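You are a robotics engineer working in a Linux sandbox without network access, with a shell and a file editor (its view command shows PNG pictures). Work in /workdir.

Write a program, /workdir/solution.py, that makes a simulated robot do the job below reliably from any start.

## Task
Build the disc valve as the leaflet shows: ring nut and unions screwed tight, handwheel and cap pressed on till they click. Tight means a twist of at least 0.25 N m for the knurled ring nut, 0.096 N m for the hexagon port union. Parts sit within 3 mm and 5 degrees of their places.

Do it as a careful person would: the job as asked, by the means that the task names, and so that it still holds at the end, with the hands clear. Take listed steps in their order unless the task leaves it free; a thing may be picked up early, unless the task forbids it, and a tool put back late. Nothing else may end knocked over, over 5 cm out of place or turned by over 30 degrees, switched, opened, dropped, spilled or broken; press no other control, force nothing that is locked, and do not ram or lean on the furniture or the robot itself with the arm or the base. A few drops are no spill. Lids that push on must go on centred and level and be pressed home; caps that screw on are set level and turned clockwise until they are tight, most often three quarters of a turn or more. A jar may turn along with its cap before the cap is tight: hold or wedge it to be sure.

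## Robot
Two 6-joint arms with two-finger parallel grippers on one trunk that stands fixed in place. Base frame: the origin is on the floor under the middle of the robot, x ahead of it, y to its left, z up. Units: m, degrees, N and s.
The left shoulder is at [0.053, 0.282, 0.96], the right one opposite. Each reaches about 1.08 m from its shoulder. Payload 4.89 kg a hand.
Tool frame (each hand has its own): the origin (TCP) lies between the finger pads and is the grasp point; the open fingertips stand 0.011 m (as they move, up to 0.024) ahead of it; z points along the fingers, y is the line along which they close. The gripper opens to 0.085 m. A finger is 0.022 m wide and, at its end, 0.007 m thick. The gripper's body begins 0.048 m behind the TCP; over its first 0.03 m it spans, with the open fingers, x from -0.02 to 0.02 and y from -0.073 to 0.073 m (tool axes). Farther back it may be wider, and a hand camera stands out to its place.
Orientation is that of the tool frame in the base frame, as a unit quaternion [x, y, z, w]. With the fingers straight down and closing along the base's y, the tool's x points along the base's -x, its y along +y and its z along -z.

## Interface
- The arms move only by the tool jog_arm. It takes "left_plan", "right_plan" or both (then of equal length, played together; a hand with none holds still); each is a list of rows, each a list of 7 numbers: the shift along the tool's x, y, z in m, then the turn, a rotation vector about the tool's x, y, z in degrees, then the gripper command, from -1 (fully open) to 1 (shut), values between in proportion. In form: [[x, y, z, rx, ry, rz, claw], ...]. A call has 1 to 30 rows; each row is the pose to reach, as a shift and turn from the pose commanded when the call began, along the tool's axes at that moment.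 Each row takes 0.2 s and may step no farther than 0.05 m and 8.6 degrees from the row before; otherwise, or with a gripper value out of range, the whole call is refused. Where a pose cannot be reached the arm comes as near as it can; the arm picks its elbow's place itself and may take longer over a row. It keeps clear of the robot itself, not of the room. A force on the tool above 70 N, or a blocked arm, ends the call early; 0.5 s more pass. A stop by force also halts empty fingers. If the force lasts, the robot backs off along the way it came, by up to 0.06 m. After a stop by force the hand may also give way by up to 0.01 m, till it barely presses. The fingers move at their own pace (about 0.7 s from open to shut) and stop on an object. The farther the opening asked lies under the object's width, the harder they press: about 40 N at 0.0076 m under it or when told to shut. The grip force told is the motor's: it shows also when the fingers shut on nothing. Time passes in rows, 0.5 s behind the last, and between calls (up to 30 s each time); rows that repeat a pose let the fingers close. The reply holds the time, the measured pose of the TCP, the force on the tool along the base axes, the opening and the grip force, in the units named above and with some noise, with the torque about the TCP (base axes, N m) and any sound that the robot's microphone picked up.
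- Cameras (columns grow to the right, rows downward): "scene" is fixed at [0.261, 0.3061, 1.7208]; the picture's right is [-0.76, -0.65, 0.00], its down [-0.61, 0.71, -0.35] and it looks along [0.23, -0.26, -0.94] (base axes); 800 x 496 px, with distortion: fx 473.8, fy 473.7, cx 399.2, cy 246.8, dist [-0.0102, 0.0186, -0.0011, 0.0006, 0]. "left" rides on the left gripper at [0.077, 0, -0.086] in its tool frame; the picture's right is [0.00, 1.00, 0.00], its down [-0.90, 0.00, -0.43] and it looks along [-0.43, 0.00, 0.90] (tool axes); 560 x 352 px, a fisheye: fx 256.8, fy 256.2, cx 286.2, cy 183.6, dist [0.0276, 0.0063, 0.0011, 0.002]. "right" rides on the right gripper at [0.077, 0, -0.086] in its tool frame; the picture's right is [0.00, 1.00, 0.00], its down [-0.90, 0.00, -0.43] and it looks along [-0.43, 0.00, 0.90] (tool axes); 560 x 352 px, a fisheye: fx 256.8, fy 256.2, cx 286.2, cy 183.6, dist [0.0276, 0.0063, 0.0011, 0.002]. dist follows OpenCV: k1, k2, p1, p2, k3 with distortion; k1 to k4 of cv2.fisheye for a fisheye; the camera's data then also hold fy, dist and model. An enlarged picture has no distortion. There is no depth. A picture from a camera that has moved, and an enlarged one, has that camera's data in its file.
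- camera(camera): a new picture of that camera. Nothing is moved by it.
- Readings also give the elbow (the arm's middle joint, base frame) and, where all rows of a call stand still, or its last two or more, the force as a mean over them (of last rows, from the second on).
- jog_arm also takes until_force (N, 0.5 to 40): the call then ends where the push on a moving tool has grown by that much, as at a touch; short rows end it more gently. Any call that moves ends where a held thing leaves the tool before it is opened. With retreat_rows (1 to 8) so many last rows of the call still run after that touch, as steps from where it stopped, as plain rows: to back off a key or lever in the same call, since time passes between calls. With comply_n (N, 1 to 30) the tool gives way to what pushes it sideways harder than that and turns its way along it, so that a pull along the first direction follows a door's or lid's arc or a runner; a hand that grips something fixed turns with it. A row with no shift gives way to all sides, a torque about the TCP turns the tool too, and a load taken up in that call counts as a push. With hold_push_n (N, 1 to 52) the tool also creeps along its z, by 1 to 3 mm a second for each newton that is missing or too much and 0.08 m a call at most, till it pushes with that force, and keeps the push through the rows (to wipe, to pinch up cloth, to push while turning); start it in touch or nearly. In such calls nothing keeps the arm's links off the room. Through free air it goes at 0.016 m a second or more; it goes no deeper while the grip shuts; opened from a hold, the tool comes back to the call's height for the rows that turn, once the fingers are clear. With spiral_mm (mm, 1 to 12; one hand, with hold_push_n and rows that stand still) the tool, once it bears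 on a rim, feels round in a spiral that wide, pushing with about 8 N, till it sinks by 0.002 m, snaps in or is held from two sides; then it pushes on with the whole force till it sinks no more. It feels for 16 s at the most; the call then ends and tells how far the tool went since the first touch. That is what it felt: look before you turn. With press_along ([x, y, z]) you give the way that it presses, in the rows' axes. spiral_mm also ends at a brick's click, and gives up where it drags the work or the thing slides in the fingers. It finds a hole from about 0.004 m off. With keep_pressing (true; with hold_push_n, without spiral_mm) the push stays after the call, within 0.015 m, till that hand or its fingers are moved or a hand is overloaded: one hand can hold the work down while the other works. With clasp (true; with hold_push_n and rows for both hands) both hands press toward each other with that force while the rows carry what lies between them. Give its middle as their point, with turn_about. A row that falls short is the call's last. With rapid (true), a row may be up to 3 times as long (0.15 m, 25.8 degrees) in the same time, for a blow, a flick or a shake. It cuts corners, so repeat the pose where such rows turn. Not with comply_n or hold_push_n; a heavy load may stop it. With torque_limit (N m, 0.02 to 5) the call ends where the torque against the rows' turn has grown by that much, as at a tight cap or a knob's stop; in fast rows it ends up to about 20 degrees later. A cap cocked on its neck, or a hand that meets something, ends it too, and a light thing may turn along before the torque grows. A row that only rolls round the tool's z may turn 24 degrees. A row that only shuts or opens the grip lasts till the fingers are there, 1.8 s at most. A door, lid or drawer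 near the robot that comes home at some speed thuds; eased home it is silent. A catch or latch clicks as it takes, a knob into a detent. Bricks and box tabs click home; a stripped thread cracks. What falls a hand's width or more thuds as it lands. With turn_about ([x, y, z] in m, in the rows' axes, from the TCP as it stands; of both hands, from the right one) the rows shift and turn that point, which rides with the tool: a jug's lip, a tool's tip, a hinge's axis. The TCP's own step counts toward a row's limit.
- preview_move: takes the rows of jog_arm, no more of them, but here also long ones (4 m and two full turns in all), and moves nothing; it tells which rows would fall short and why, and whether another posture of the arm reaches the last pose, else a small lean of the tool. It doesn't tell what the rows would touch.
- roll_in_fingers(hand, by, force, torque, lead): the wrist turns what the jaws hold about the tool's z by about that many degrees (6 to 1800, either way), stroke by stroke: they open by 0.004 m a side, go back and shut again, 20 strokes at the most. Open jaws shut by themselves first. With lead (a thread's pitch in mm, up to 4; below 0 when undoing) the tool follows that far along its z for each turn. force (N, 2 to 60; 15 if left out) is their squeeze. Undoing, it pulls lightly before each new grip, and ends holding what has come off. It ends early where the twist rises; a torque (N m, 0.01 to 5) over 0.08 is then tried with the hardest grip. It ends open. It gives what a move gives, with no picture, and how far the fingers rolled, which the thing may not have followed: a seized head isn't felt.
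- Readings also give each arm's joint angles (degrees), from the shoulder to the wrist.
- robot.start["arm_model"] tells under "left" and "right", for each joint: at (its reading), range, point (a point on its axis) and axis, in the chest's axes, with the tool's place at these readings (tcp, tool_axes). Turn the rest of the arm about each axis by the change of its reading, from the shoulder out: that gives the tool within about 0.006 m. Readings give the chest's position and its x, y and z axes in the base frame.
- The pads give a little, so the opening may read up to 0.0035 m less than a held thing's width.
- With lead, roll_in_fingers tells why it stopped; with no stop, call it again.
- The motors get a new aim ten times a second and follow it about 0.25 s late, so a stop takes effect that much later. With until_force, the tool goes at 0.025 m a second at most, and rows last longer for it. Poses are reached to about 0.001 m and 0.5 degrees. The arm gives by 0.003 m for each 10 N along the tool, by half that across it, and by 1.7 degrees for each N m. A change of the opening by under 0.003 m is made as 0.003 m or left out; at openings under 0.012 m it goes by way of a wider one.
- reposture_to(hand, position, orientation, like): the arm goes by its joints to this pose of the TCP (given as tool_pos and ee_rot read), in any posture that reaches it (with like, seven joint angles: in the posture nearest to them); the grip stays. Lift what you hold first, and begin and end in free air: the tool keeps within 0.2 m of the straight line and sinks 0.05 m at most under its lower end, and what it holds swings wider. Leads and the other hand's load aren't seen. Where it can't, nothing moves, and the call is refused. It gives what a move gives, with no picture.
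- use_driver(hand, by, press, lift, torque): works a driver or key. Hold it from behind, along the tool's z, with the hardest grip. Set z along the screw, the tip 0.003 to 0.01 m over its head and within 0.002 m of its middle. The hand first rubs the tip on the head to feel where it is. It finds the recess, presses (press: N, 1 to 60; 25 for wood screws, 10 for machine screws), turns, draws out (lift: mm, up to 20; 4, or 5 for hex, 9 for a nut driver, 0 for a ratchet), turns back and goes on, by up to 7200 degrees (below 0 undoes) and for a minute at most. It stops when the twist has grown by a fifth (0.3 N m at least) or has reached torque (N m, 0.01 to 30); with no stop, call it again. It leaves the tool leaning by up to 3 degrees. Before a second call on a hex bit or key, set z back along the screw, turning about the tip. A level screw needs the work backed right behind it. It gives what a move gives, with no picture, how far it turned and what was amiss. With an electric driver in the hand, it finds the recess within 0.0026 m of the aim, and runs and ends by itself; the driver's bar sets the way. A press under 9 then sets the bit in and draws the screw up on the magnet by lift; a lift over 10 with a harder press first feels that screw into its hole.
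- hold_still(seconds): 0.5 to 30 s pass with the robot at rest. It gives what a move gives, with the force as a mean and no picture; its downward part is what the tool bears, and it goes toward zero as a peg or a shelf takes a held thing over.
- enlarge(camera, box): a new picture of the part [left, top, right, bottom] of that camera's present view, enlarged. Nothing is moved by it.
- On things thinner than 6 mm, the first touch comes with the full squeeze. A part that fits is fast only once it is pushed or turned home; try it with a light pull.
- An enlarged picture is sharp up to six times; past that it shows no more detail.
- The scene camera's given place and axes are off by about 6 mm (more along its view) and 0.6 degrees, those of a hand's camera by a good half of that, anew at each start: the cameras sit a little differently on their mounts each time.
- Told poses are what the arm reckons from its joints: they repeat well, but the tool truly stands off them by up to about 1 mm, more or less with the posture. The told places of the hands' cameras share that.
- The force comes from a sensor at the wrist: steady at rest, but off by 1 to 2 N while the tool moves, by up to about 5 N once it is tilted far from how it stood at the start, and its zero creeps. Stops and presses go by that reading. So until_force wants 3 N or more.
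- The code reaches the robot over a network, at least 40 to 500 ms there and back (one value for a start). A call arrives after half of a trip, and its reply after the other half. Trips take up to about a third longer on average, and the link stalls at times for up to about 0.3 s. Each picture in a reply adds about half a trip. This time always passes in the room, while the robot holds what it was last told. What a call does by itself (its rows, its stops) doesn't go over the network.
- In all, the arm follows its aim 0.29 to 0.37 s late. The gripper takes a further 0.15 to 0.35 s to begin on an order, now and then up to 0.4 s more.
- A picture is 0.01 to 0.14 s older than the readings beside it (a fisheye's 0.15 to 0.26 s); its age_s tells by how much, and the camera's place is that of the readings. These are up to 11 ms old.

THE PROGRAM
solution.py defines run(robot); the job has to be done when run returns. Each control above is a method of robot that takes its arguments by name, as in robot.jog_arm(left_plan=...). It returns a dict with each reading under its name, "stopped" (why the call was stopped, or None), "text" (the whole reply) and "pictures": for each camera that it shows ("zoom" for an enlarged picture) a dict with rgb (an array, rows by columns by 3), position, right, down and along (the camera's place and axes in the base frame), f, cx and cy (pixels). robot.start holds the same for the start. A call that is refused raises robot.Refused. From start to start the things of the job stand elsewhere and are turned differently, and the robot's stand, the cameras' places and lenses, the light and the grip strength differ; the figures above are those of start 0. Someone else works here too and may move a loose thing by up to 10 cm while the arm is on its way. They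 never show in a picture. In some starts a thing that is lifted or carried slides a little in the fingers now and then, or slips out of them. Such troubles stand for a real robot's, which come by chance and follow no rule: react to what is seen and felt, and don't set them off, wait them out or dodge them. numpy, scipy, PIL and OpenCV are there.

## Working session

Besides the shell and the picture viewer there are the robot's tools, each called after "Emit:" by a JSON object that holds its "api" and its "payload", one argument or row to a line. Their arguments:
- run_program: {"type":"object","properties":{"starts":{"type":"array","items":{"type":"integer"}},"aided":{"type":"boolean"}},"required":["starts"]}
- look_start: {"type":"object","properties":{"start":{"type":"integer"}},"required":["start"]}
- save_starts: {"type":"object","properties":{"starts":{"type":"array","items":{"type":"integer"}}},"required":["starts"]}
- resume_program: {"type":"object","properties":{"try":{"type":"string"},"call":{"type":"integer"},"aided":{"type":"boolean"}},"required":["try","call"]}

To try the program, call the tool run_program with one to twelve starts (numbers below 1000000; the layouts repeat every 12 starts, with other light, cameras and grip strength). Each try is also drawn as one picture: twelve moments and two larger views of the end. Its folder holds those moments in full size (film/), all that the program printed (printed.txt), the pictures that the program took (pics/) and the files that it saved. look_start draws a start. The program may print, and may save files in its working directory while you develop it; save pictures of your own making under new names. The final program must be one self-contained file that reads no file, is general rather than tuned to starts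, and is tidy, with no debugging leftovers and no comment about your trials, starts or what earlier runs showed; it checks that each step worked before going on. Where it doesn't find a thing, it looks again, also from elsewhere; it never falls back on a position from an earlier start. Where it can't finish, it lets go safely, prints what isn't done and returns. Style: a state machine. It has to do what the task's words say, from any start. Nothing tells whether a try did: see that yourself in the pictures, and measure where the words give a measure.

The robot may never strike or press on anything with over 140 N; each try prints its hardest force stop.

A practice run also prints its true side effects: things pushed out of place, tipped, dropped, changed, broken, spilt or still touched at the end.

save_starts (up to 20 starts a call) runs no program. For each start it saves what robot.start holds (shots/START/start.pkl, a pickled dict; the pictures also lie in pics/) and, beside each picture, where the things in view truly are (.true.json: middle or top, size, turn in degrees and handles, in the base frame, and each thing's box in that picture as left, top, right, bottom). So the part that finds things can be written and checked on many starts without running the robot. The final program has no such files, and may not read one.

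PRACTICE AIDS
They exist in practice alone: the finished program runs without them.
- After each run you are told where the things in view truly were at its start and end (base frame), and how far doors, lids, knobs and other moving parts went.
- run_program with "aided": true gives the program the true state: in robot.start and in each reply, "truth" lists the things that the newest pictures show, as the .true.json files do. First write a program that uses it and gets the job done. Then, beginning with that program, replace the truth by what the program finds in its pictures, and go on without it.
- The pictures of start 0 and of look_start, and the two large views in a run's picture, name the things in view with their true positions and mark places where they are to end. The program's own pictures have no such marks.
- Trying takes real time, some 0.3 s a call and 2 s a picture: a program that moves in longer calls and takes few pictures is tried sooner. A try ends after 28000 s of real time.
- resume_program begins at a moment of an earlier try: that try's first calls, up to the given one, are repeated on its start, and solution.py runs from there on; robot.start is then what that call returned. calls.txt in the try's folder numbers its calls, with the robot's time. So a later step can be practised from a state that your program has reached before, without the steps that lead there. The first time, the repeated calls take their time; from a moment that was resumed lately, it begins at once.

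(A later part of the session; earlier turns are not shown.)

```bash
cd /workdir && cat src/a_base.py src/b_kin.py src/e_parts.py src/f_hand.py
```

```text
"""Builds the disc valve of the leaflet with one hand and its camera."""
import collections
import dataclasses
import functools
import itertools
import math
import re

import cv2
import numpy as np
from scipy import ndimage, optimize
from scipy.spatial.transform import Rotation

MM = 0.001
UP = np.array([0.0, 0.0, 1.0])


class Trouble(Exception):
    """A step did not go as planned; the state machine decides what follows."""


def require(condition, complaint):
    if not condition:
        raise Trouble(complaint)


# ---------------------------------------------------------------- geometry

def unit(v):
    v = np.asarray(v, float)
    return v / np.maximum(np.linalg.norm(v, axis=-1, keepdims=True), 1e-12)


def norm(v):
    return float(np.linalg.norm(v))


def angle(a, b):
    """Degrees between two directions."""
    return math.degrees(math.acos(np.clip(unit(a) @ unit(b), -1, 1)))


def heading(v):
    return math.degrees(math.atan2(v[1], v[0]))


def level(degrees):
    """The horizontal unit vector with this heading."""
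    return np.array([math.cos(math.radians(degrees)), math.sin(math.radians(degrees)), 0.0])


def wrap(degrees, period=360.0):
    return (degrees + period / 2) % period - period / 2


def turn(axis, degrees):
    return Rotation.from_rotvec(unit(axis) * degrees, degrees=True).as_matrix()


def turn_onto(a, b):
    """The shortest rotation that takes direction a to direction b."""
    axis = np.cross(a, b)
    if norm(axis) < 1e-9:
        axis = np.cross(a, [1.0, 0.3, 0.1])
    return turn(axis, angle(a, b))


def tool_axes(yaw, lean=0.0):
    """Fingers down and camera facing the heading yaw; a positive lean raises the fingers that way."""
    return turn(UP, yaw) @ turn([0, 1, 0], -lean) @ np.diag([-1.0, 1.0, -1.0])


class Pose:
    """A rigid frame: axes R (columns) and origin p."""

    def __init__(self, R=None, p=None):
        self.R = np.eye(3) if R is None else np.array(R, float)
        self.p = np.zeros(3) if p is None else np.array(p, float)

    def __matmul__(self, other):
        if isinstance(other, Pose):
            return Pose(self.R @ other.R, self.R @ other.p + self.p)
        return np.asarray(other, float) @ self.R.T + self.p

    @property
    def inv(self):
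        return Pose(self.R.T, -self.R.T @ self.p)

    @property
    def z(self):
        return self.R[:, 2]

    def shifted(self, by):
        return Pose(self.R, self.p + by)

    def at_height(self, z):
        return Pose(self.R, [*self.p[:2], z])

    def turned(self, R, about):
        return Pose(R @ self.R, about + R @ (self.p - about))

    def nudged(self, step):
        """Shifted by step[:3] and turned about its origin by the rotation vector step[3:] (radians)."""
        return Pose(Rotation.from_rotvec(step[3:]).as_matrix() @ self.R, self.p + step[:3])

    def gap(self, other):
        """Distance and angle (degrees) to another pose."""
        return norm(other.p - self.p), math.degrees(Rotation.from_matrix(self.R.T @ other.R).magnitude())

    def line_to(self, other, step, step_degrees, laps=0):
        """Poses on the straight way to another pose, that one included, with extra laps about z."""
        local = self.R.T @ other.R
        swing = turn_onto(UP, local[:, 2])
        roll = heading((swing.T @ local)[:, 0]) + 360 * laps
        swing = Rotation.from_matrix(swing).as_rotvec(degrees=True)
        count = max(1, math.ceil(norm(other.p - self.p) / step),
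                    math.ceil(math.hypot(norm(swing), roll) / step_degrees))
        shares = np.arange(1, count + 1) / count
        turns = (Rotation.from_rotvec(np.outer(shares, swing), degrees=True)
                 * Rotation.from_rotvec(np.outer(shares, UP * roll), degrees=True)).as_matrix()
        return [Pose(self.R @ R, self.p + s * (other.p - self.p)) for s, R in zip(shares, turns)]


# ---------------------------------------------------------------- the robot's shape

def signed_angle(a, b, axis):
    """Degrees from a to b about the axis; a and b are square to it."""
    return np.degrees(np.arctan2(np.sum(np.cross(a, b) * axis, -1), np.sum(a * b, -1)))


class Linkage:
    """Closed-form inverse kinematics of one arm, in the posture that it has at the start."""

    def __init__(self, start, side):
        model = start["arm_model"][side]
        used = [k for k, axis in enumerate(model["axis"]) if norm(axis) > 0.5]
        chest = Pose(np.array(start["chest axes"]).T, start["chest position"])
        self.used = used
        self.home = np.array(model["at"])[used]
        self.limits = np.array(model["range"])[used]
        self.axes = unit(np.array(model["axis"])[used] @ chest.R.T)
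        self.points = chest @ np.array(model["point"])[used]
        tool = chest @ Pose(np.array(model["tool_axes"]).T, model["tcp"])
        a, p = self.axes, self.points
        wrist = p[5] + a[5] * ((p[4] - p[5]) @ a[5])
        self.tool_length = (tool.p - wrist) @ tool.z
        self.roll_sign = np.sign(a[5] @ tool.z)
        self.roll_home = signed_angle(a[4], tool.R[:, 0], a[5])
        self.wrist_link = (wrist - p[4]) @ a[4]
        self.wrist_sign = np.sign(a[4] @ np.cross(a[1], tool.z))
        self.bend_home = signed_angle(a[1], tool.z, a[4])
        self.offsets = (p[[1, 2, 4]] - p[0]) @ a[1]
        flat = lambda v: v - a[1] * (v @ a[1])
        self.upper, self.fore = flat(p[2] - p[1]), flat(p[3] - p[2])

    def solve(self, poses):
        """Joint angles, margin to the limits (degrees; below 0: out of reach) and link spheres."""
        a, base = self.axes, self.points[0]
        tcp, R = np.array([q.p for q in poses]), np.array([q.R for q in poses])
        z = R[:, :, 2]
        wrist = tcp - self.tool_length * z
        radial = np.hypot(*(wrist - base)[:, :2].T)
        bearing = (np.arctan2(*(wrist - base)[:, 1::-1].T)
                   - np.arcsin(np.clip(self.offsets[2] / radial, -1, 1)))
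        ahead = np.stack([np.cos(bearing), np.sin(bearing), 0 * bearing], 1)
        side = np.cross(UP, ahead)
        fifth = self.wrist_sign * unit(np.cross(side, z))
        knuckle = wrist - self.wrist_link * fifth
        x, height = np.sum((knuckle - base) * ahead, 1), (knuckle - base)[:, 2]
        span, l1, l2 = np.hypot(x, height), norm(self.upper), norm(self.fore)
        spread = np.arccos(np.clip((span ** 2 + l1 ** 2 - l2 ** 2) / (2 * span * l1), -1, 1))
        fold = np.arccos(np.clip((span ** 2 - l1 ** 2 - l2 ** 2) / (2 * l1 * l2), -1, 1))
        pitch = np.arctan2(x, height) - spread
        along = lambda t: np.sin(t)[:, None] * ahead + np.cos(t)[:, None] * UP
        upper, fore = l1 * along(pitch), l2 * along(pitch + fold)
        flip = np.sign(a[3] @ a[1])
        change = np.stack([
            signed_angle(a[1], side, a[0]),
            signed_angle(UP, upper, side) - signed_angle(UP, self.upper, a[1]),
            np.degrees(fold) - signed_angle(self.upper, self.fore, a[1]),
            flip * (signed_angle(fore, fifth, side) - signed_angle(self.fore, a[4], a[1])),
            signed_angle(side, z, fifth) - self.bend_home,
            signed_angle(fifth, R[:, :, 0], self.roll_sign * z) - self.roll_home], 1)
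        middle = self.limits.mean(1)
        joints = middle + wrap(self.home + change - middle)
        margin = np.minimum(joints - self.limits[:, 0], self.limits[:, 1] - joints).min(1)
        straight = np.degrees(np.arcsin(np.clip(np.linalg.norm(np.cross(side, z), axis=1), 0, 1)))
        margin = np.minimum.reduce([margin, straight - 12, np.degrees(fold) - 15,
                                    500 * (radial - abs(self.offsets[2]) - 0.05)])
        shoulder = base + self.offsets[0] * side
        elbow = base + self.offsets[1] * side + upper
        outward = -np.sign(self.offsets[2]) * side
        links = [(shoulder, shoulder + upper, 0.062, 8), (shoulder + upper, elbow, 0.068, 3),
                 (elbow, elbow + fore, 0.048, 10), (elbow + fore + 0.02 * outward, knuckle, 0.05, 4),
                 (knuckle - 0.02 * np.sign(self.wrist_link) * fifth, wrist, 0.05, 4),
                 (wrist - 0.02 * z, wrist + 0.07 * z, 0.046, 4)]
        centres = np.stack([p + s * (q - p) for p, q, _, n in links for s in np.linspace(0, 1, n)], 1)
        radii = np.concatenate([[r] * n for _, _, r, n in links])
        return joints, margin, centres, radii



# ---------------------------------------------------------------- the kit

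@dataclasses.dataclass(frozen=True, eq=False)
class Kind:
    """A sort of thing on the bench. Lengths are in mm.

    tint tells from a pixel's lightness, warmth and greenness, each compared with the black kit
    boards, whether it may belong to such a thing. sure is the least score that counts as seen.
    """

    name: str
    shape: object
    tint: object = None
    sure: float = 0.4
    lying: float = 90.0  # the tilt at which it lies on its side
    steady: float = 24.0  # the tilt from which it safely drops onto its foot
    hold: tuple = ()  # its width where the fingers take it from above, and their tips' height on it
    bands: tuple = ()  # (width, from height, to height) where it can be pinched from the side
    entry: float = 0.0  # its foot's height above the bench where it meets the valve,
    let_go: float = 0.0  # where the fingers have to leave it,
    home: float = 0.0  # and where it belongs
    pitch: float = 0.0  # of its thread
    press: tuple = ()  # the opening of the fingers that push it home, and their force in N


def white(light, warm, green):
    return (light > 0.5) & (abs(green) < 0.08)


def nickel(light, warm, green):
    return (abs(green) < 0.09) & ((light > 0.65) | (light + 3 * warm > 0.15))


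LEAFLET = Kind("leaflet", Leaflet(), sure=0.33)
BODY = Kind("valve body", Body())
CASE = Kind("gauge case", Case(), sure=0.45)
LARGE_BOARD = Kind("large board", Slab(200, 138, 16, holes=((68, 38.3, 5.5),), rings=(
    (-68, 38.3, 20.5), (0, 38.3, 23), (68, 38.3, 20.5), (-66, -34.7, 29.6), (3, -34.7, 15.5), (69, -34.7, 24.5))))
SMALL_BOARD = Kind("small board", Slab(164, 60, 16, holes=((-56, 0, 7), (0, 0, 7), (56, 0, 10.5)),
                                       rings=((-56, 0, 12.5), (0, 0, 12.5), (56, 0, 14.5))))
RING_GAUGE = Kind("ring gauge", Turned([(10, 0), (24, 0), (24, 21), (23, 22), (10.6, 22), (10, 21.4)]), white)
PLUG_GAUGE = Kind("plug gauge", Turned([(0, 0), (10, 0), (10, 23), (8.5, 24), (8.5, 70), (10, 70), (10, 79),
                                        (9, 80), (0, 80)]), sure=0.33)
SEAT = Kind("seat", Turned([(6, 0), (17, 0), (18, 1), (18, 9), (17, 10), (6, 10), (5.2, 9.2), (5.2, 0.8)]),
            white, hold=(36, 4.5), bands=((36, 1, 9),), entry=38, let_go=34.3, home=16, press=(0, 8))
SPINDLE = Kind("spindle", Turned([(0, 0), (4, 0), (5, 1), (5, 8), (17.4, 8), (18, 8.6), (18, 11.4), (17.4, 12),
                                  (6, 12), (6, 53.1), (5.1, 54), (4.5, 54), (4.5, 65), (3.5, 66), (0, 66)]),
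               lambda light, warm, green: (light > 0.12) & (abs(green) < 0.08), sure=0.38, lying=106,
               steady=-1, hold=(12, 40), bands=((12, 34, 50),), entry=38, let_go=18, home=18, press=(0, 8))
BEARING = Kind("bearing", Turned([(7.2, 0), (12.6, 0), (13, 0.4), (13, 1.6), (12.6, 2), (8.5, 2), (8.5, 13.2),
                                  (7.7, 14), (6.7, 14), (6.2, 13.5), (6.2, 1)]),
               lambda light, warm, green: (warm > 0.12) & (abs(green) < 0.12), sure=0.35, lying=112,
               hold=(17, 4), bands=((17, 6, 13), (26, 0.4, 1.6)), entry=84, let_go=35, home=30)
BONNET = Kind("bonnet", Turned([(9.7, 0), (17, 0), (18, 1), (18, 5), (20.1, 5), (20.5, 5.4), (20.5, 8.6),
                                (20.1, 9), (12, 9), (12, 28.2), (11.2, 29), (6.75, 29), (6.25, 28.5), (6.25, 13),
                                (8.7, 13), (8.7, 1)]),
              lambda light, warm, green: (green > 0.07) & (warm > 0.05), lying=114,
              hold=(24, 12), bands=((24, 19, 28), (41, 5.4, 8.6)), entry=84, let_go=33, home=33, press=(15, 10))
NUT = Kind("ring nut", Turned([(23.9, 0), (26.15, 0), (26.8, 0.8), (26.8, 13.4), (26.15, 14.2), (14.15, 14.2),
                               (13.35, 13.4), (13.35, 10), (23.1, 10), (23.1, 0.8)], smooth=(2, 3)),
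           nickel, hold=(53.6, 3), bands=((53.6, 1, 13),), entry=84, let_go=37.5, home=33, pitch=1.5)
UNION = Kind("port union", Union(), nickel, sure=0.22,
             steady=0, hold=(12.6, 19), bands=((19.6, 7.7, 16.3),), entry=24, let_go=22.4, home=17, pitch=1.337)
HANDWHEEL = Kind("handwheel", Handwheel(), lambda light, warm, green: green < -0.17,
                 hold=(42.5, 6), bands=((43, 1, 18),), entry=84, let_go=73.2, home=72, press=(28, 33))
CAP = Kind("cap", Turned([(0, 0), (9.2, 0), (10, 0.8), (10, 5.8), (12, 5.8), (12, 13.9), (11, 15.1), (0, 15.1)]),
           white, hold=(24, 7), bands=((24, 6, 14),), entry=91, let_go=86.5, home=85, press=(6, 17))

BOARDS = (LARGE_BOARD, SMALL_BOARD)
SUPPORTS = (BODY, CASE, *BOARDS)
FIXTURES = (LEAFLET, *SUPPORTS)
SMALL_THINGS = (HANDWHEEL, BONNET, RING_GAUGE, NUT, SEAT, SPINDLE, BEARING, PLUG_GAUGE, CAP, UNION, UNION)
STEPS = ((SEAT, 0), (SPINDLE, 0), (BEARING, 0), (BONNET, 0), (NUT, 0),
         (UNION, -Body.PORT), (UNION, Body.PORT), (HANDWHEEL, 0), (CAP, 0))


# ---------------------------------------------------------------- one arm with its gripper and camera

def camera_of(picture):
    axes = np.stack([picture["right"], picture["down"], picture["along"]], 1)
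    return Pose(Rotation.from_matrix(axes).as_matrix(), picture["position"])


class Hand:
    """Turns poses into rows for one arm, and keeps its latest readings."""

    WIDEST = 0.085

    def __init__(self, robot, side):
        self.robot, self.side = robot, side
        self.linkage = Linkage(robot.start, side)
        self.clicks = 0
        self.note(robot.start)
        self.lens = robot.start["pictures"][side]
        self.told_mount = self.mount = self.pose.inv @ camera_of(self.lens)
        self.claw = -1.0
        self.idle_force, self.idle_torque = self.force, self.torque
        self.load = self.held = None  # the shape in the fingers, and its pose in the tool frame

    def note(self, reply):
        side = self.side
        self.pose = Pose(Rotation.from_quat(reply[side + "_ee_rot"]).as_matrix(), reply[side + "_tool_pos"])
        self.opening = reply[side + "_opening"]
        self.force = np.array(reply.get(side + "_mean force", reply[side + "_contact_force"]))
        self.torque = np.array(reply[side + "_wrist_torque"])
        self.stopped = reply.get("stopped")
        self.clicks += bool(re.search(r"heard:.*(snap|click)", reply.get("text", "")))

    @property
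    def yaw(self):
        return heading(self.pose.R[:, 1]) - 90

    def play(self, poses, **options):
        """Runs through the poses, a row each; tells whether the arm got to the end unstopped."""
        base = self.pose
        for first in range(0, len(poses), 30):
            steps = [base.inv @ pose for pose in poses[first:first + 30]]
            rows = [[*step.p.tolist(), *Rotation.from_matrix(step.R).as_rotvec(degrees=True).tolist(), self.claw]
                    for step in steps]
            self.note(self.robot.jog_arm(**{self.side + "_plan": rows}, **options))
            base = base @ steps[-1]
            distance, degrees = base.gap(self.pose)
            if self.stopped or distance > 20 * MM or degrees > 10:
                return False
        return "hold_push_n" in options or (distance < 5 * MM and degrees < 3)

    def way_to(self, goal, step, start=None):
        """Poses straight to the goal, rolling the way that keeps the wrist within its range."""
        start = start or self.pose
        for laps in (0, 1, -1):
            poses = start.line_to(goal, step, 8.0, laps)
            if np.abs(np.diff(self.linkage.solve([start] + poses)[0], axis=0)).max() < 45:
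                return poses
        return None

    def glide(self, goal, step=0.02, rest=0, **options):
        poses = self.way_to(goal, step)
        return poses is not None and self.play(poses + [goal] * rest, **options)

    def rise(self, by):
        return self.glide(self.pose.shifted(by * UP), 10 * MM)

    def feel_towards(self, goal, force):
        """Creeps to the goal; tells whether it touched something on the way."""
        return not self.glide(goal, 3 * MM, until_force=force)

    def rolls(self, degrees, step):
        """Poses that roll the tool clockwise about its own axis."""
        count = max(1, math.ceil(abs(degrees) / step))
        return [self.pose @ Pose(turn(UP, degrees * (k + 1) / count)) for k in range(count)]

    def grip(self, opening):
        claw = float(np.clip(1 - 2 * opening / self.WIDEST, -1, 1))
        if abs(claw - self.claw) > 1e-3:
            self.claw = claw
            self.play([self.pose])

    def let_go(self, opening):
        self.grip(opening)
        self.load = self.held = None

    def carrying(self, goal, R):
        """The tool pose, turned as little from R as may be, that has the load's axis and middle at the goal's."""
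        R = turn_onto(R @ self.held.z, goal.z) @ R
        return Pose(R, goal @ self.load.middle - R @ (self.held @ self.load.middle))

    def bear_down(self, force):
        """Pushes along the fingers with this force, and yields to what pushes them aside."""
        for share in (0.5, 1, 1):
            aside = 0.15 * MM * (self.force - self.idle_force) * [1, 1, 0] * (share > 0.5)
            self.play([self.pose.shifted(aside)] * 7, hold_push_n=share * force)

    def back_off(self):
        """Takes the push off the fingers and lifts them clear."""
        self.rise(12 * MM + 0.3 * MM * max(self.force[2], 0))

    def rest(self):
        self.note(self.robot.hold_still(seconds=0.5))

    def tare(self):
        """Notes what the wrist's sensor reads in free air."""
        self.rest()
        self.idle_force, self.idle_torque = self.force, self.torque

    @property
    def twist(self):
        """The clockwise torque that the upright hand exerts."""
        return (self.torque - self.idle_torque)[2]

    def snap(self, point, radius):
        """An enlarged picture of the ball round the point."""
        frame, camera = np.array(self.lens["rgb"].shape[1::-1]), self.pose @ self.mount
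        half = self.lens["f"] * math.atan(radius / norm(point - camera.p))
        half = int(np.clip(half, frame[0] / 14, frame[1] / 2))
        middle = np.clip(np.round(to_pixels(self.lens, camera.inv @ point)), half, frame - half).astype(int)
        box = [*(middle - half).tolist(), *(middle + half).tolist()]
        picture = self.robot.enlarge(camera=self.side, box=box)["pictures"]["zoom"]
        self.pose = Pose(camera_of(picture).R @ self.told_mount.R.T, self.pose.p)
        return picture

    def blockers(self):
        load = [(self.load, self.pose @ self.held)] if self.load else []
        return [(gripper(self.opening), self.pose), *load]

    def view(self, point, radius):
        picture = self.snap(point, radius)
        return View(picture["rgb"], picture["f"], (picture["cx"], picture["cy"]), self.pose @ self.mount,
                    self.blockers())

    def map_view(self, point, reach, pixel_size):
        """A view straight down on the square round the point; a fine one is made of four pictures."""
        if 2 * reach / pixel_size < 600:
            pictures = [self.snap(point, reach)]
        else:
            pictures = [self.snap(point + 0.62 * reach * level(self.yaw + 45 + 90 * k), 0.53 * reach)
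                        for k in range(4)]
        view = overhead(pictures, self.pose @ self.mount, point, reach, pixel_size)
        view.blockers = self.blockers()
        return view

    def viewpoint(self, point, yaw, lean, distance):
        """The tool pose that has the point in the middle of the picture."""
        camera = Pose(tool_axes(yaw, lean)) @ self.mount
        return Pose(tool_axes(yaw, lean), point - distance * camera.z - camera.p)

    def lookout(self, point, yaw, aside=0.0):
        """The tool pose from which the camera overlooks the bench round the point."""
        eye = point + 0.54 * UP + 0.03 * level(yaw) + aside * level(yaw + 90)
        return Pose(tool_axes(yaw, -10), eye - tool_axes(yaw, -10) @ self.mount.p)

    def yaw_for_wrist(self, point, degrees):
        """The yaw at which the upright tool has its wrist that far clockwise of the middle of its range."""
        yaws = np.arange(0, 360, 2.0)
        wrist = self.linkage.solve([Pose(tool_axes(yaw), point) for yaw in yaws])[0][:, 5]
        return yaws[np.abs(self.linkage.roll_sign * (wrist - self.linkage.limits[5].mean()) - degrees).argmin()]

    def park(self):
        """Goes up and then aside, next to its own shoulder."""
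        shoulder = self.linkage.points[0]
        out = np.sign(shoulder[1])
        goal = Pose(tool_axes(30 * out), shoulder + [0.25, 0.17 * out, 0.19])
        return self.glide(self.pose.at_height(max(goal.p[2], self.pose.p[2])), 0.04) and self.glide(goal, 0.045)
```

```bash
cd /workdir && cat src/g_bench.py src/h_plan.py
```

```text
# ---------------------------------------------------------------- what stands on the bench

def seek_body(view, ground):
    """The pose and score of the valve body in a view straight down on a bench of about that height."""
    poses, fits = stances(BODY.shape, [0], np.arange(-0.08, 0.081, 0.02)), [(None, 0.0)]
    for spot in blue_spots(view, ground + BODY.shape.height):
        spot = spot - BODY.shape.height * UP
        coarse = view.coarse(spot, 3 * MM)
        found = scan(BODY.shape, poses, [coarse], [coarse.edge_maps], spot, 30 * MM, 3 * MM)
        fits.append(best_fit(BODY.shape, [pose for _, pose in found[:4]], [view], [4, 2.5, 1.5, 1],
                             [10, 10, 15, 0.02, 0.02, 3]))
    return max(fits, key=lambda fit: fit[1])


class Thing:
    """One thing of a kind. Its pose is None while it is lost or held."""

    def __init__(self, kind):
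        self.kind, self.shape = kind, kind.shape
        self.pose, self.score = None, 0.0

    @property
    def middle(self):
        return self.pose @ self.shape.middle


class Bench:
    """The things that the camera has found, and the search for them."""

    ANY_TILT = np.linspace(0, 180, 13)

    def __init__(self, body):
        self.loose = [Thing(kind) for kind in FIXTURES + SMALL_THINGS]
        self.body = self.loose[FIXTURES.index(BODY)]
        self.body.pose = body
        self.top, self.facing = body.p[2], body.R
        self.fitted = []  # their poses are in the body's frame
        self.decoys = []
        self.footholds = [body.p[:2]]  # places that are known to be over the bench top

    def move(self, thing, group=None, pose=None):
        """Takes the thing out of its group, and puts it into another one at this pose."""
        for former in (self.loose, self.fitted):
            if thing in former:
                former.remove(thing)
        if group is not None:
            group.append(thing)
        thing.pose = pose

    def riders(self, body, *but):
        """The shape and pose of the parts on the valve, with the body at this pose."""
        return [(t.shape, body @ t.pose) for t in self.fitted if body and t not in but]

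    def solids(self, *but):
        """The shape and pose of everything that is known."""
        return [(t.shape, t.pose) for t in self.loose if t.pose and t not in but] + self.riders(self.body.pose, *but)

    def room(self, points, solids, most=20 * MM, floor=True):
        """How far each point is from the solids and the bench top, up to the most."""
        room = np.minimum(points[..., 2] - self.top, most) if floor else np.full(points.shape[:-1], most)
        flat = points.reshape(-1, 3)
        low, high = flat.min(0, initial=9), flat.max(0, initial=-9)
        for shape, pose in solids:
            middle = pose @ shape.middle
            if norm(middle - np.clip(middle, low, high)) < shape.size + most:
                beyond = np.linalg.norm(points - middle, axis=-1) - shape.size
                near = beyond < most
                room[near] = np.minimum(room[near], np.maximum(shape.distance(pose.inv @ points[near]), beyond[near]))
        return room

    def tints(self, view):
        """Lightness, warmth and greenness of each pixel; None where no board shows to compare with."""
        boards = [view.cover(t.shape, t.pose) for t in self.loose if t.pose and t.kind in BOARDS]
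        black = np.any(boards, axis=0) & view.shown
        if black.sum() < 3000:
            return None
        tones = np.log(cv2.medianBlur(np.uint8(np.minimum(view.rgb / 2, 255)), 7) + np.float32(2))
        red, green, blue = np.moveaxis(tones, 2, 0)
        tints = [(red + green + blue) / 3, red - blue, green - (red + blue) / 2]
        return [tint - np.median(tint[black]) for tint in tints]

    def take_stock(self, views, centre, reach, kinds, wanted=(), supports=BOARDS):
        """Follows the known things of these kinds and seeks the lost ones, the wanted in any pose."""
        ground = np.array([*centre[:2], self.top])
        tints = [self.tints(view) for view in views]
        self.facing = self.body.pose.R if self.body.pose else self.facing
        for thing in self.loose:
            if thing.kind in kinds and thing.pose and any(view.shows(thing.middle) for view in views):
                guess, thing.pose = thing.pose, None
                self.adopt([self.fit(thing.kind, guess, views, tints)])
        for sought, tilts in ((set(kinds) - {UNION}, [0]), (set(wanted) - {UNION}, self.ANY_TILT),
                              (set(kinds) & {UNION}, [90]), (set(wanted) & {UNION}, self.ANY_TILT)):
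            lost = dict.fromkeys(thing.kind for thing in self.loose if thing.kind in sought and not thing.pose)
            self.adopt([self.fit(kind, guess, views, tints) for kind in lost
                        for guess in self.guesses(kind, tilts, views, tints, ground, reach, supports)])

    def guesses(self, kind, tilts, views, tints, ground, reach, supports):
        """Poses at which the views show edges like those of this kind that nothing known explains."""
        shape, large = kind.shape, kind in FIXTURES
        step = 3 * MM if large else 1.3 * MM
        below = [thing for thing in self.loose if thing.pose and thing.kind in supports and not large]
        known = self.solids(*below) + [(shape, pose) for other, pose in self.decoys if other is kind]
        coarse, maps = [view.coarse(ground, step) for view in views], []
        for view, small, tint in zip(views, coarse, tints):
            gate = kind.tint(*tint) & view.shown if kind.tint and tint else view.shown
            gate = cv2.dilate(np.uint8(gate), np.ones((11, 11)))
            gate = cv2.resize(gate, small.shown.shape[::-1], interpolation=cv2.INTER_NEAREST) > 0
            for other, pose in known:
                gate &= ~small.cover(other, pose) & ~small.tracing(other, pose)
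            maps.append(small.edge_maps * gate)
        poses = stances(shape, tilts, np.arange(0, max((t.shape.height for t in below), default=0) + MM, 8 * MM))
        if max(tilts) > 0:
            unexplained = [layers * ~np.any([view.tracing(t.shape, t.pose) for t in below], axis=0)
                           for view, layers in zip(coarse, maps)]
            return [pose for spot in busy_spots(coarse, unexplained, min(shape.size, 25 * MM), ground, reach, 4)
                    for pose in distinct(scan(shape, poses, coarse, maps, spot, shape.size, step), 6)]
        count = 1 if large else math.ceil(reach / 0.06)
        middles = ((np.arange(count) + 0.5) * 2 / count - 1) * reach
        found = [pair for x, y in itertools.product(middles, middles)
                 for pair in scan(shape, poses, coarse, maps, ground + [x, y, 0], reach / count, step)[:3]]
        return [pose for _, pose in sorted(found, key=lambda pair: -pair[0])[:10]]

    def fit(self, kind, guess, views, tints):
        """The guess refined, and a score for how well edges and tint agree with the kind."""
        if kind is BODY and angle(guess.R[:, 0], self.facing[:, 0]) > 90:
            guess = guess @ Pose(turn(UP, 180))
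        slack, others = [3, 3, 6, 6, 6, 10], self.solids() + self.riders(kind is BODY and guess)
        if kind in FIXTURES:
            guess, slack = Pose(turn(UP, heading(guess.R[:, 0])), guess.p).at_height(self.top), [5, 5, 0.1, 0.02, 0.02, 3]
        pose, score = refine(kind.shape, guess, views, [2.5, 1.5, 1, 0.6], slack, others)
        shares = [kind.tint(*(t[mask] for t in tint)).mean() for view, tint in zip(views, tints)
                  if kind.tint and tint and (mask := view.cover(kind.shape, pose) & view.shown).any()]
        return score * min(1, max(shares, default=1) / 0.4), kind, pose

    def adopt(self, fits):
        """Gives lost things the fits that rest on something without sinking into it, the best first."""
        for score, kind, pose in sorted(fits, key=lambda fit: -fit[0]):
            thing = next((t for t in self.loose if t.kind is kind and not t.pose), None)
            if thing and score > kind.sure and (kind in FIXTURES or self.rests(kind.shape, pose)):
                thing.pose, thing.score = pose, score
                if kind in SUPPORTS:
                    self.footholds += list((pose @ kind.shape.skin)[::8, :2])
                elif kind is not LEAFLET and score > 0.4:
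                    self.footholds.append(thing.middle[:2])

    def rests(self, shape, pose):
        middle = pose @ shape.middle
        crowded = any(norm(t.middle - middle) < 0.5 * (t.shape.size + shape.size)
                      for t in self.loose if t.pose and t.kind not in FIXTURES)
        return not crowded and abs(self.room(pose @ shape.skin, self.solids()).min()) < 6 * MM

    def close_fit(self, thing, views, reach):
        """The pose and score of the thing in close views, within reach of where it was thought to be."""
        shape, others = thing.shape, self.solids(thing)
        attempt = lambda guesses: best_fit(shape, guesses, views, [1.5, 1, 0.6, 0.4, 0.25], [3, 3, 3, 8, 8, 8], others)
        pose, score = attempt([thing.pose])
        if score < 0.55 or angle(pose.z, UP) > 8:
            ground = np.array([*thing.middle[:2], self.top])
            foot = max((thing.pose @ shape.skin)[:, 2].min() - self.top, 0)
            poses = stances(shape, self.ANY_TILT, [0] if foot < 4 * MM else [0, foot])
            coarse = [view.coarse(ground, 1 * MM) for view in views]
            found = scan(shape, poses, coarse, [view.edge_maps for view in coarse], ground, reach, 1 * MM)
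            pose, score = attempt([pose] + distinct(found, 10))
        if thing.kind is UNION:
            pose, score = attempt([pose, pose @ Pose(turn([1, 0, 0], 180), 24 * MM * UP)])
        if thing.kind is SEAT and pose.z[2] < 0:
            pose = pose.turned(turn(pose.R[:, 0], 180), pose @ shape.middle)
        for tilt in (0, thing.kind.lying, 180):
            axis = turn(np.cross(UP, pose.z), tilt) @ UP
            if angle(axis, pose.z) < 5:
                guess = pose.turned(turn_onto(pose.z, axis), pose @ shape.middle)
                settled = refine(shape, guess, views, FINE, [2, 2, 2, 0.02, 0.02, 5], others)
                pose, score = settled if settled[1] > score - 0.05 else (pose, score)
        return pose, score

    def follow_body(self, view):
        """Corrects the body's pose from a close view; tells whether the body was about where expected."""
        body = self.body
        guesses = [body.pose.turned(turn(UP, change), body.pose.p) for change in (0, -6, 6, -14, 14)]
        pose, score = best_fit(body.shape, guesses, [view], [3, 2] + FINE, [3, 3, 0.2, 0.02, 0.02, 3],
                               self.solids(body))
        if score > BODY.sure:
            body.pose = Pose(turn(UP, heading(pose.R[:, 0])), pose.p).at_height(self.top)
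        return score > BODY.sure

    def follow_part(self, part, view, place, heights):
        """Measures how the part sits at that place of the valve; tells whether it is there, and upright."""
        body, shape = self.body.pose, part.shape
        guesses = [body @ Pose(turn(UP, spin), [place, 0, height * MM]) for height in heights
                   for spin in np.arange(0, shape.period or 1, 10)]
        pose, score = best_fit(shape, guesses, [view], FINE, [0.3, 0.3, 6, 3, 3, 10], self.solids(part))
        pose = body.inv @ pose
        seen = score > part.kind.sure + 0.1 and norm(pose.p[:2] - [place, 0]) < 2 * MM and angle(pose.z, UP) < 8
        if seen:
            part.pose = pose
        return seen


# ---------------------------------------------------------------- planning grasps and moves

@dataclasses.dataclass
class Grasp:
    """A tool pose at which the fingers shut on that width, and how the hand gets there."""

    tool: Pose
    width: float
    opening: float = 0.0
    hover: Pose = None


def fan(step):
    """Angles round the circle, the smallest first."""
    return sorted(np.arange(-180, 180, step), key=abs)


class Planner:
    """Finds poses and routes that the arm reaches and that keep clear of all known things."""

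    HOVER = 36 * MM
    STEEPEST = 57

    def __init__(self, hand, idle, bench):
        self.hand, self.bench = hand, bench
        _, _, centres, radii = idle.linkage.solve([idle.pose])
        stand = Pose(None, [idle.linkage.points[0][0], 0, 0])
        self.robot = [(Balls(centres[0], radii), Pose()), (gripper(idle.opening), idle.pose),
                      (Slab(230, 1100, (idle.linkage.points[0][2] - 0.15) / MM), stand)]

    def reaches(self, tools, solids):
        """Which of the poses the arm gets to with its links in free air."""
        _, margin, centres, radii = self.hand.linkage.solve(tools)
        room = self.bench.room(centres[:, 8:], solids + self.robot, 0.09) - radii[8:]
        return (margin > 4) & (room.min(1) > 10 * MM)

    def room(self, tool, opening, solids):
        """The least room that the gripper has at this pose."""
        model = gripper(opening)
        return (self.bench.room(tool @ model.skin, solids + self.robot) - model.margins).min()

    def is_free(self, tools, solids, margin):
        """Whether the hand as it is, with its load, has that much room at all these poses."""
        hand = self.hand
        return self.reaches(tools, solids).all() and all(
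            self.room(tool, hand.opening, solids) > margin
            and (not hand.load or self.bench.room((tool @ hand.held) @ hand.load.skin, solids).min() > margin)
            for tool in tools)

    def route(self, goal):
        """Rows to the goal: straight if that is free, else up, across and down, as low as may be."""
        hand, start, solids = self.hand, self.hand.pose, self.bench.solids()
        step = 22 * MM if hand.load else 35 * MM
        lowest = self.bench.top + (70 * MM if norm((goal.p - start.p)[:2]) > 40 * MM else 0)
        highest = max(start.p[2], goal.p[2], lowest)
        legs = [(start, goal)] if min(start.p[2], goal.p[2]) > lowest else []
        legs += [(start.at_height(highest + rise), goal.at_height(highest + rise))
                 for rise in (0, 0.015, 0.03, 0.05, 0.08, 0.12, 0.18, 0.26)]
        for first, last in legs:
            samples = hand.way_to(last, 12 * MM, first)
            if samples and self.is_free([first] + samples, solids, 10 * MM):
                up = start.line_to(first, 15 * MM, 8) + [first] if start.gap(first)[0] > MM else []
                down = [last] + last.line_to(goal, 15 * MM, 8) if last.gap(goal)[0] > MM else []
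                return up + hand.way_to(last, step, first) + down + [goal] * 2
        raise Trouble("there is no free way for the hand")

    def viewpoint(self, point, lean, distance, yaw, *but):
        """A free pose with a clear sight of the point, as like the one asked for as may be."""
        hand, solids = self.hand, self.bench.solids()
        marks = point + np.array([15 * MM * UP + 12 * MM * level(90 * k) for k in range(4)])
        for farther, share, change in itertools.product((0, 0.04, 0.1), (1, 0.5), fan(30)):
            tool = hand.viewpoint(point, yaw + change, share * lean, distance + farther)
            if (self.is_free([tool], solids, 14 * MM)
                    and in_sight(marks, (tool @ hand.mount).p, self.bench.solids(*but)).all()):
                return tool
        raise Trouble("there is no place to look from")

    def lookout(self, point, yaw, aside):
        """A free pose from which to overlook the bench round the point."""
        for change in fan(30):
            tool = self.hand.lookout(point, yaw + change, aside)
            if self.is_free([tool], self.bench.solids(), 14 * MM):
                return tool
        raise Trouble("there is no place to overlook the bench from")

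    def sweep(self, point, opening):
        """The yaw from which the upright tool can roll farthest clockwise at this point, and how far."""
        bench, first = self.bench, self.hand.yaw_for_wrist(point, -150)
        others = bench.solids(bench.body, *bench.fitted)
        tools = [Pose(tool_axes(first - degrees), point) for degrees in range(0, 301, 10)]
        runs, count = ndimage.label(self.reaches(tools, others)
                                    & [self.room(tool, opening, others) > 0 for tool in tools])
        require(count, "there is no room to turn the hand")
        longest = np.flatnonzero(runs == np.bincount(runs)[1:].argmax() + 1)
        return first - 10.0 * longest[0], 10.0 * (longest[-1] - longest[0])

    def upright(self, point, yaws, opening, *but):
        """The upright tool at this point, at the first of the yaws that leaves room to roll on a little."""
        solids = self.bench.solids(*but)
        for yaw in yaws:
            tools = [Pose(tool_axes(yaw - degrees), point) for degrees in (0, 20, 40, 60)]
            wrist = self.hand.linkage.solve(tools)[0][:, 5]
            if (self.reaches(tools, solids).all() and np.ptp(wrist) < 90
                    and min(self.room(tool, opening, solids) for tool in tools[:2]) > 0):
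                return tools[0]
        raise Trouble("there is no room for the fingers")

    def approach(self, grasp, thing, pose):
        """Completes the grasp with an opening and a hover pose, or gives None if it cannot be made."""
        others, itself, tool = self.bench.solids(thing), [(thing.shape, pose)], grasp.tool
        shut = gripper(grasp.width + 1 * MM)
        if (self.room(tool, grasp.width, others) < 0.6 * MM
                or thing.shape.distance((pose.inv @ tool) @ shut.skin).min() < -0.5 * MM):
            return None
        for play, back in itertools.product((14, 10, 7, 5), (UP, -tool.z)):
            opening = grasp.width + play * MM
            way = [tool.shifted(share * self.HOVER * back) for share in (0, 0.15, 0.35, 0.6, 1)]
            if (all(self.room(at, opening, others + itself) > 0.8 * MM for at in way)
                    and self.reaches(way + [tool.shifted(0.08 * UP)], others).all()):
                return Grasp(tool, grasp.width, opening, way[-1])
        return None

    def grasp_from_above(self, thing, pose):
        """The roomiest grasp along the thing's axis: the one by which it is fitted."""
        if angle(pose.z, UP) > 50:
            return None
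        width, tips = (size * MM for size in thing.kind.hold)
        first = heading(pose.R[:, 0]) + 15
        yaws = sorted(first + np.arange(0, 360, 30 if thing.kind is HANDWHEEL else 15),
                      key=lambda yaw: abs(wrap(yaw - self.hand.yaw)))
        found = []
        for yaw in yaws:
            tool = Pose(turn_onto(UP, pose.z) @ tool_axes(yaw), pose @ ((tips + tip_reach(width)) * UP))
            if grasp := self.approach(Grasp(tool, width), thing, pose):
                spare = self.room(tool, grasp.opening + 4 * MM, self.bench.solids(thing))
                found.append((min(spare, 2 * MM) + grasp.opening - width, grasp))
                if found[-1][0] > 15.5 * MM:
                    break
        return max(found, key=lambda pair: pair[0], default=(0, None))[1]

    def pinches(self, thing, pose):
        """Grasps across the thing or from end to end, each with how well the pads bear on it (mm)."""
        spread, frames = np.linspace(-1, 1, 5)[:, None], []
        for yaw in np.arange(0, 360, 45) if abs(pose.z[2]) > 0.94 else heading(pose.z) + np.array([0, 180]):
            for lean in range(-55, 56, 5):
                R = tool_axes(yaw, lean)
                R = turn_onto(R[:, 1], R[:, 1] - pose.z * (pose.z @ R[:, 1])) @ R
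                frames += [(R, width, (low + high) / 2, spread * (high - low) / 2 * pose.z @ R)
                           for width, low, high in thing.kind.bands]
        for along in (pose.z, -pose.z) if abs(pose.z[2]) < 0.5 else ():
            R, height = tool_axes(heading(along) - 90), thing.shape.height / MM
            frames.append((turn_onto(R[:, 1], along) @ R, height, height / 2, spread * [5, 0, 0]))
        for R, width, height, line in frames:
            for aside, depth in itertools.product(np.arange(-12, 13, 1.5), (1, 2, 3, 4, 5.5, 7, 10)):
                inset = np.minimum(depth - line[:, 2], 11 - np.abs(aside + line[:, 0]))
                place = np.array([aside * MM, 0, tip_reach(width * MM) - depth * MM])
                yield (np.clip(inset, 0, 6).mean(),
                       Grasp(Pose(R, pose @ (height * MM * UP) - R @ place), width * MM))

    def turnings(self, thing, pose, tilts):
        """Grasps that can bring the thing to one of the tilts on level ground, the surest first.

        With each comes the thing's orientation there.
        """
        found, known = [], {}
        foot = (pose @ thing.shape.skin)[:, 2].min()
        for bearing, grasp in self.pinches(thing, pose):
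            R, key = grasp.tool.R, (grasp.tool.R.tobytes(), grasp.width)
            if key not in known:
                known[key] = self.droop(R, grasp.width), []
                for tilt, sign in itertools.product(tilts, (1, -1)):
                    swing = turn_onto(pose.z, turn(R[:, 1] * [1, 1, 0], sign * tilt) @ UP)
                    if angle(swing @ R[:, 2], -UP) < self.STEEPEST and (tilt or sign > 0):
                        low = (thing.shape.skin @ (swing @ pose.R)[2]).min() + self.droop(swing @ R, grasp.width)
                        known[key][1].append((tilt, swing, low))
            droop, swings = known[key]
            for tilt, swing, low in swings:
                spare = min(grasp.tool.p[2] - droop - max(self.bench.top, foot - 16 * MM),
                            swing[2] @ (grasp.tool.p - pose.p) - low)
                if bearing > 1.0 and spare > 0.9 * MM:
                    steep = max(angle(R[:, 2], -UP), angle(swing @ R[:, 2], -UP))
                    merit = bearing + min(spare / MM, 2) / 2 - 0.03 * steep - 0.08 * abs(tilt - tilts[0])
                    found.append((merit, grasp, swing @ pose.R))
        return [entry[1:] for entry in sorted(found, key=lambda entry: -entry[0])]

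    @staticmethod
    def droop(R, opening):
        """How far the gripper reaches below its TCP."""
        return (gripper(opening).margins - gripper(opening).skin @ R[2]).max()

    def open_spots(self, thing, near):
        """Level places with room round them, the best for a thing that is now near that point first."""
        bench, size = self.bench, thing.shape.size
        line = np.arange(-0.26, 0.26, 8 * MM)
        grid = np.stack(np.meshgrid(line, line, [0]), -1).reshape(-1, 3) + [*bench.body.pose.p[:2], bench.top]
        outline = cv2.convexHull(np.float32(bench.footholds))
        inland = np.array([cv2.pointPolygonTest(outline, point[:2].tolist(), True) for point in grid]) > 15 * MM
        grounds = [(grid[inland], None)]
        for board in (t for t in bench.loose if t.pose and t.kind in BOARDS):
            points = grid + board.shape.height * UP
            sunk = board.pose.inv @ (points - 8 * MM * UP)
            ring = [0 * UP] + [0.6 * size * level(45 * k) for k in range(8)]
            grounds.append((points[np.all([board.shape.distance(sunk + out) < -4 * MM for out in ring], 0)], board))
        rated = []
        for points, board in grounds:
            room = bench.room(points + 8 * MM * UP, bench.solids(thing, board), 0.06, floor=False)
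            merit = np.minimum(room, size + 30 * MM) - 0.12 * np.linalg.norm(points - near, axis=1)
            rated += zip(merit[room > size + 6 * MM], points[room > size + 6 * MM])
        spots = []
        for _, point in sorted(rated, key=lambda pair: -pair[0]):
            if len(spots) < 14 and all(norm(point - other) > 30 * MM for other in spots):
                spots.append(point)
        return spots

    def settings(self, thing, R, held, width, spots):
        """Poses on the spots, turned from R about the vertical, at which the hand can leave the thing."""
        others, shape = self.bench.solids(thing), thing.shape
        for spot in spots:
            x, y, _ = R @ shape.middle
            first = Pose(R, spot - [x, y, (shape.skin @ R[2]).min()])
            poses = [first.turned(turn(UP, change), spot) for change in fan(20)]
            tools = [pose @ held.inv for pose in poses]
            able = self.reaches(tools, others) & self.reaches([tool.shifted(0.08 * UP) for tool in tools], others)
            for pose, tool in itertools.compress(zip(poses, tools), able):
                if (self.room(tool, width + 12 * MM, others) > 0.5 * MM
                        and self.room(tool.shifted(3 * MM * UP), width + 18 * MM, others) > 3 * MM):
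                    yield pose

    def able_turnings(self, thing, pose, tilts, most):
        """Those turnings whose grasps can be made, at most two for each orientation of the tool."""
        made = collections.Counter()
        for grasp, R in self.turnings(thing, pose, tilts):
            key = grasp.tool.R.tobytes()
            if made.total() < most and made[key] < 2:
                if grasp := self.approach(grasp, thing, pose):
                    made[key] += 1
                    yield grasp, R

    def righting(self, thing, pose, most=8):
        """A grasp, and the pose to set the thing down in so that it ends upright; or None."""
        tilts = [tilt for tilt in (0, 12, 24) if tilt <= thing.kind.steady]
        spots = self.open_spots(thing, pose.p)
        for grasp, R in self.able_turnings(thing, pose, tilts, most):
            settings = self.settings(thing, R, grasp.tool.inv @ pose, grasp.width, spots)
            for rest in itertools.islice(settings, 20):
                stood = Pose(None, [*rest.p[:2], (rest @ thing.shape.skin)[:, 2].min()])
                if self.grasp_from_above(thing, stood):
                    return grasp, rest
        return None

    def fitting(self, kind, site, held, width, yaw):
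        """The tool pose, near that yaw, that has the held thing upright at the site; or None."""
        solids = self.bench.solids()
        for change in fan(15):
            R = turn_onto(tool_axes(yaw + change) @ held.z, UP) @ tool_axes(yaw + change)
            tool = Pose(R, site - R @ held.p)
            way = [tool.shifted(height * MM * UP) for height in (kind.let_go, kind.entry + 12)]
            if self.reaches(way, solids).all() and self.room(way[0], width + 5 * MM, solids) > -1.5 * MM:
                return tool
        return None

    def plan(self, thing, site):
        """The next grasp on the thing, and where to set it down; None there means: fit it."""
        pose, kind = thing.pose, thing.kind
        if grasp := self.grasp_from_above(thing, pose):
            return grasp, None
        if kind.steady < 0:
            for grasp, _ in self.able_turnings(thing, pose, [0], 8):
                if self.fitting(kind, site, grasp.tool.inv @ pose, grasp.width, self.hand.yaw):
                    return grasp, None
        elif plan := self.righting(thing, pose):
            return plan
        spots, fallback = self.open_spots(thing, pose.p), None
        for grasp, R in self.able_turnings(thing, pose, [kind.lying], 3):
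            for spot in spots[:6]:
                settings = self.settings(thing, R, grasp.tool.inv @ pose, grasp.width, [spot])
                for rest in itertools.islice(settings, 0, None, 3):
                    fallback = fallback or (grasp, rest)
                    if kind.steady < 0 or self.righting(thing, rest, 2):
                        return grasp, rest
        require(fallback, f"the {kind.name} cannot be grasped where it lies")
        return fallback
```

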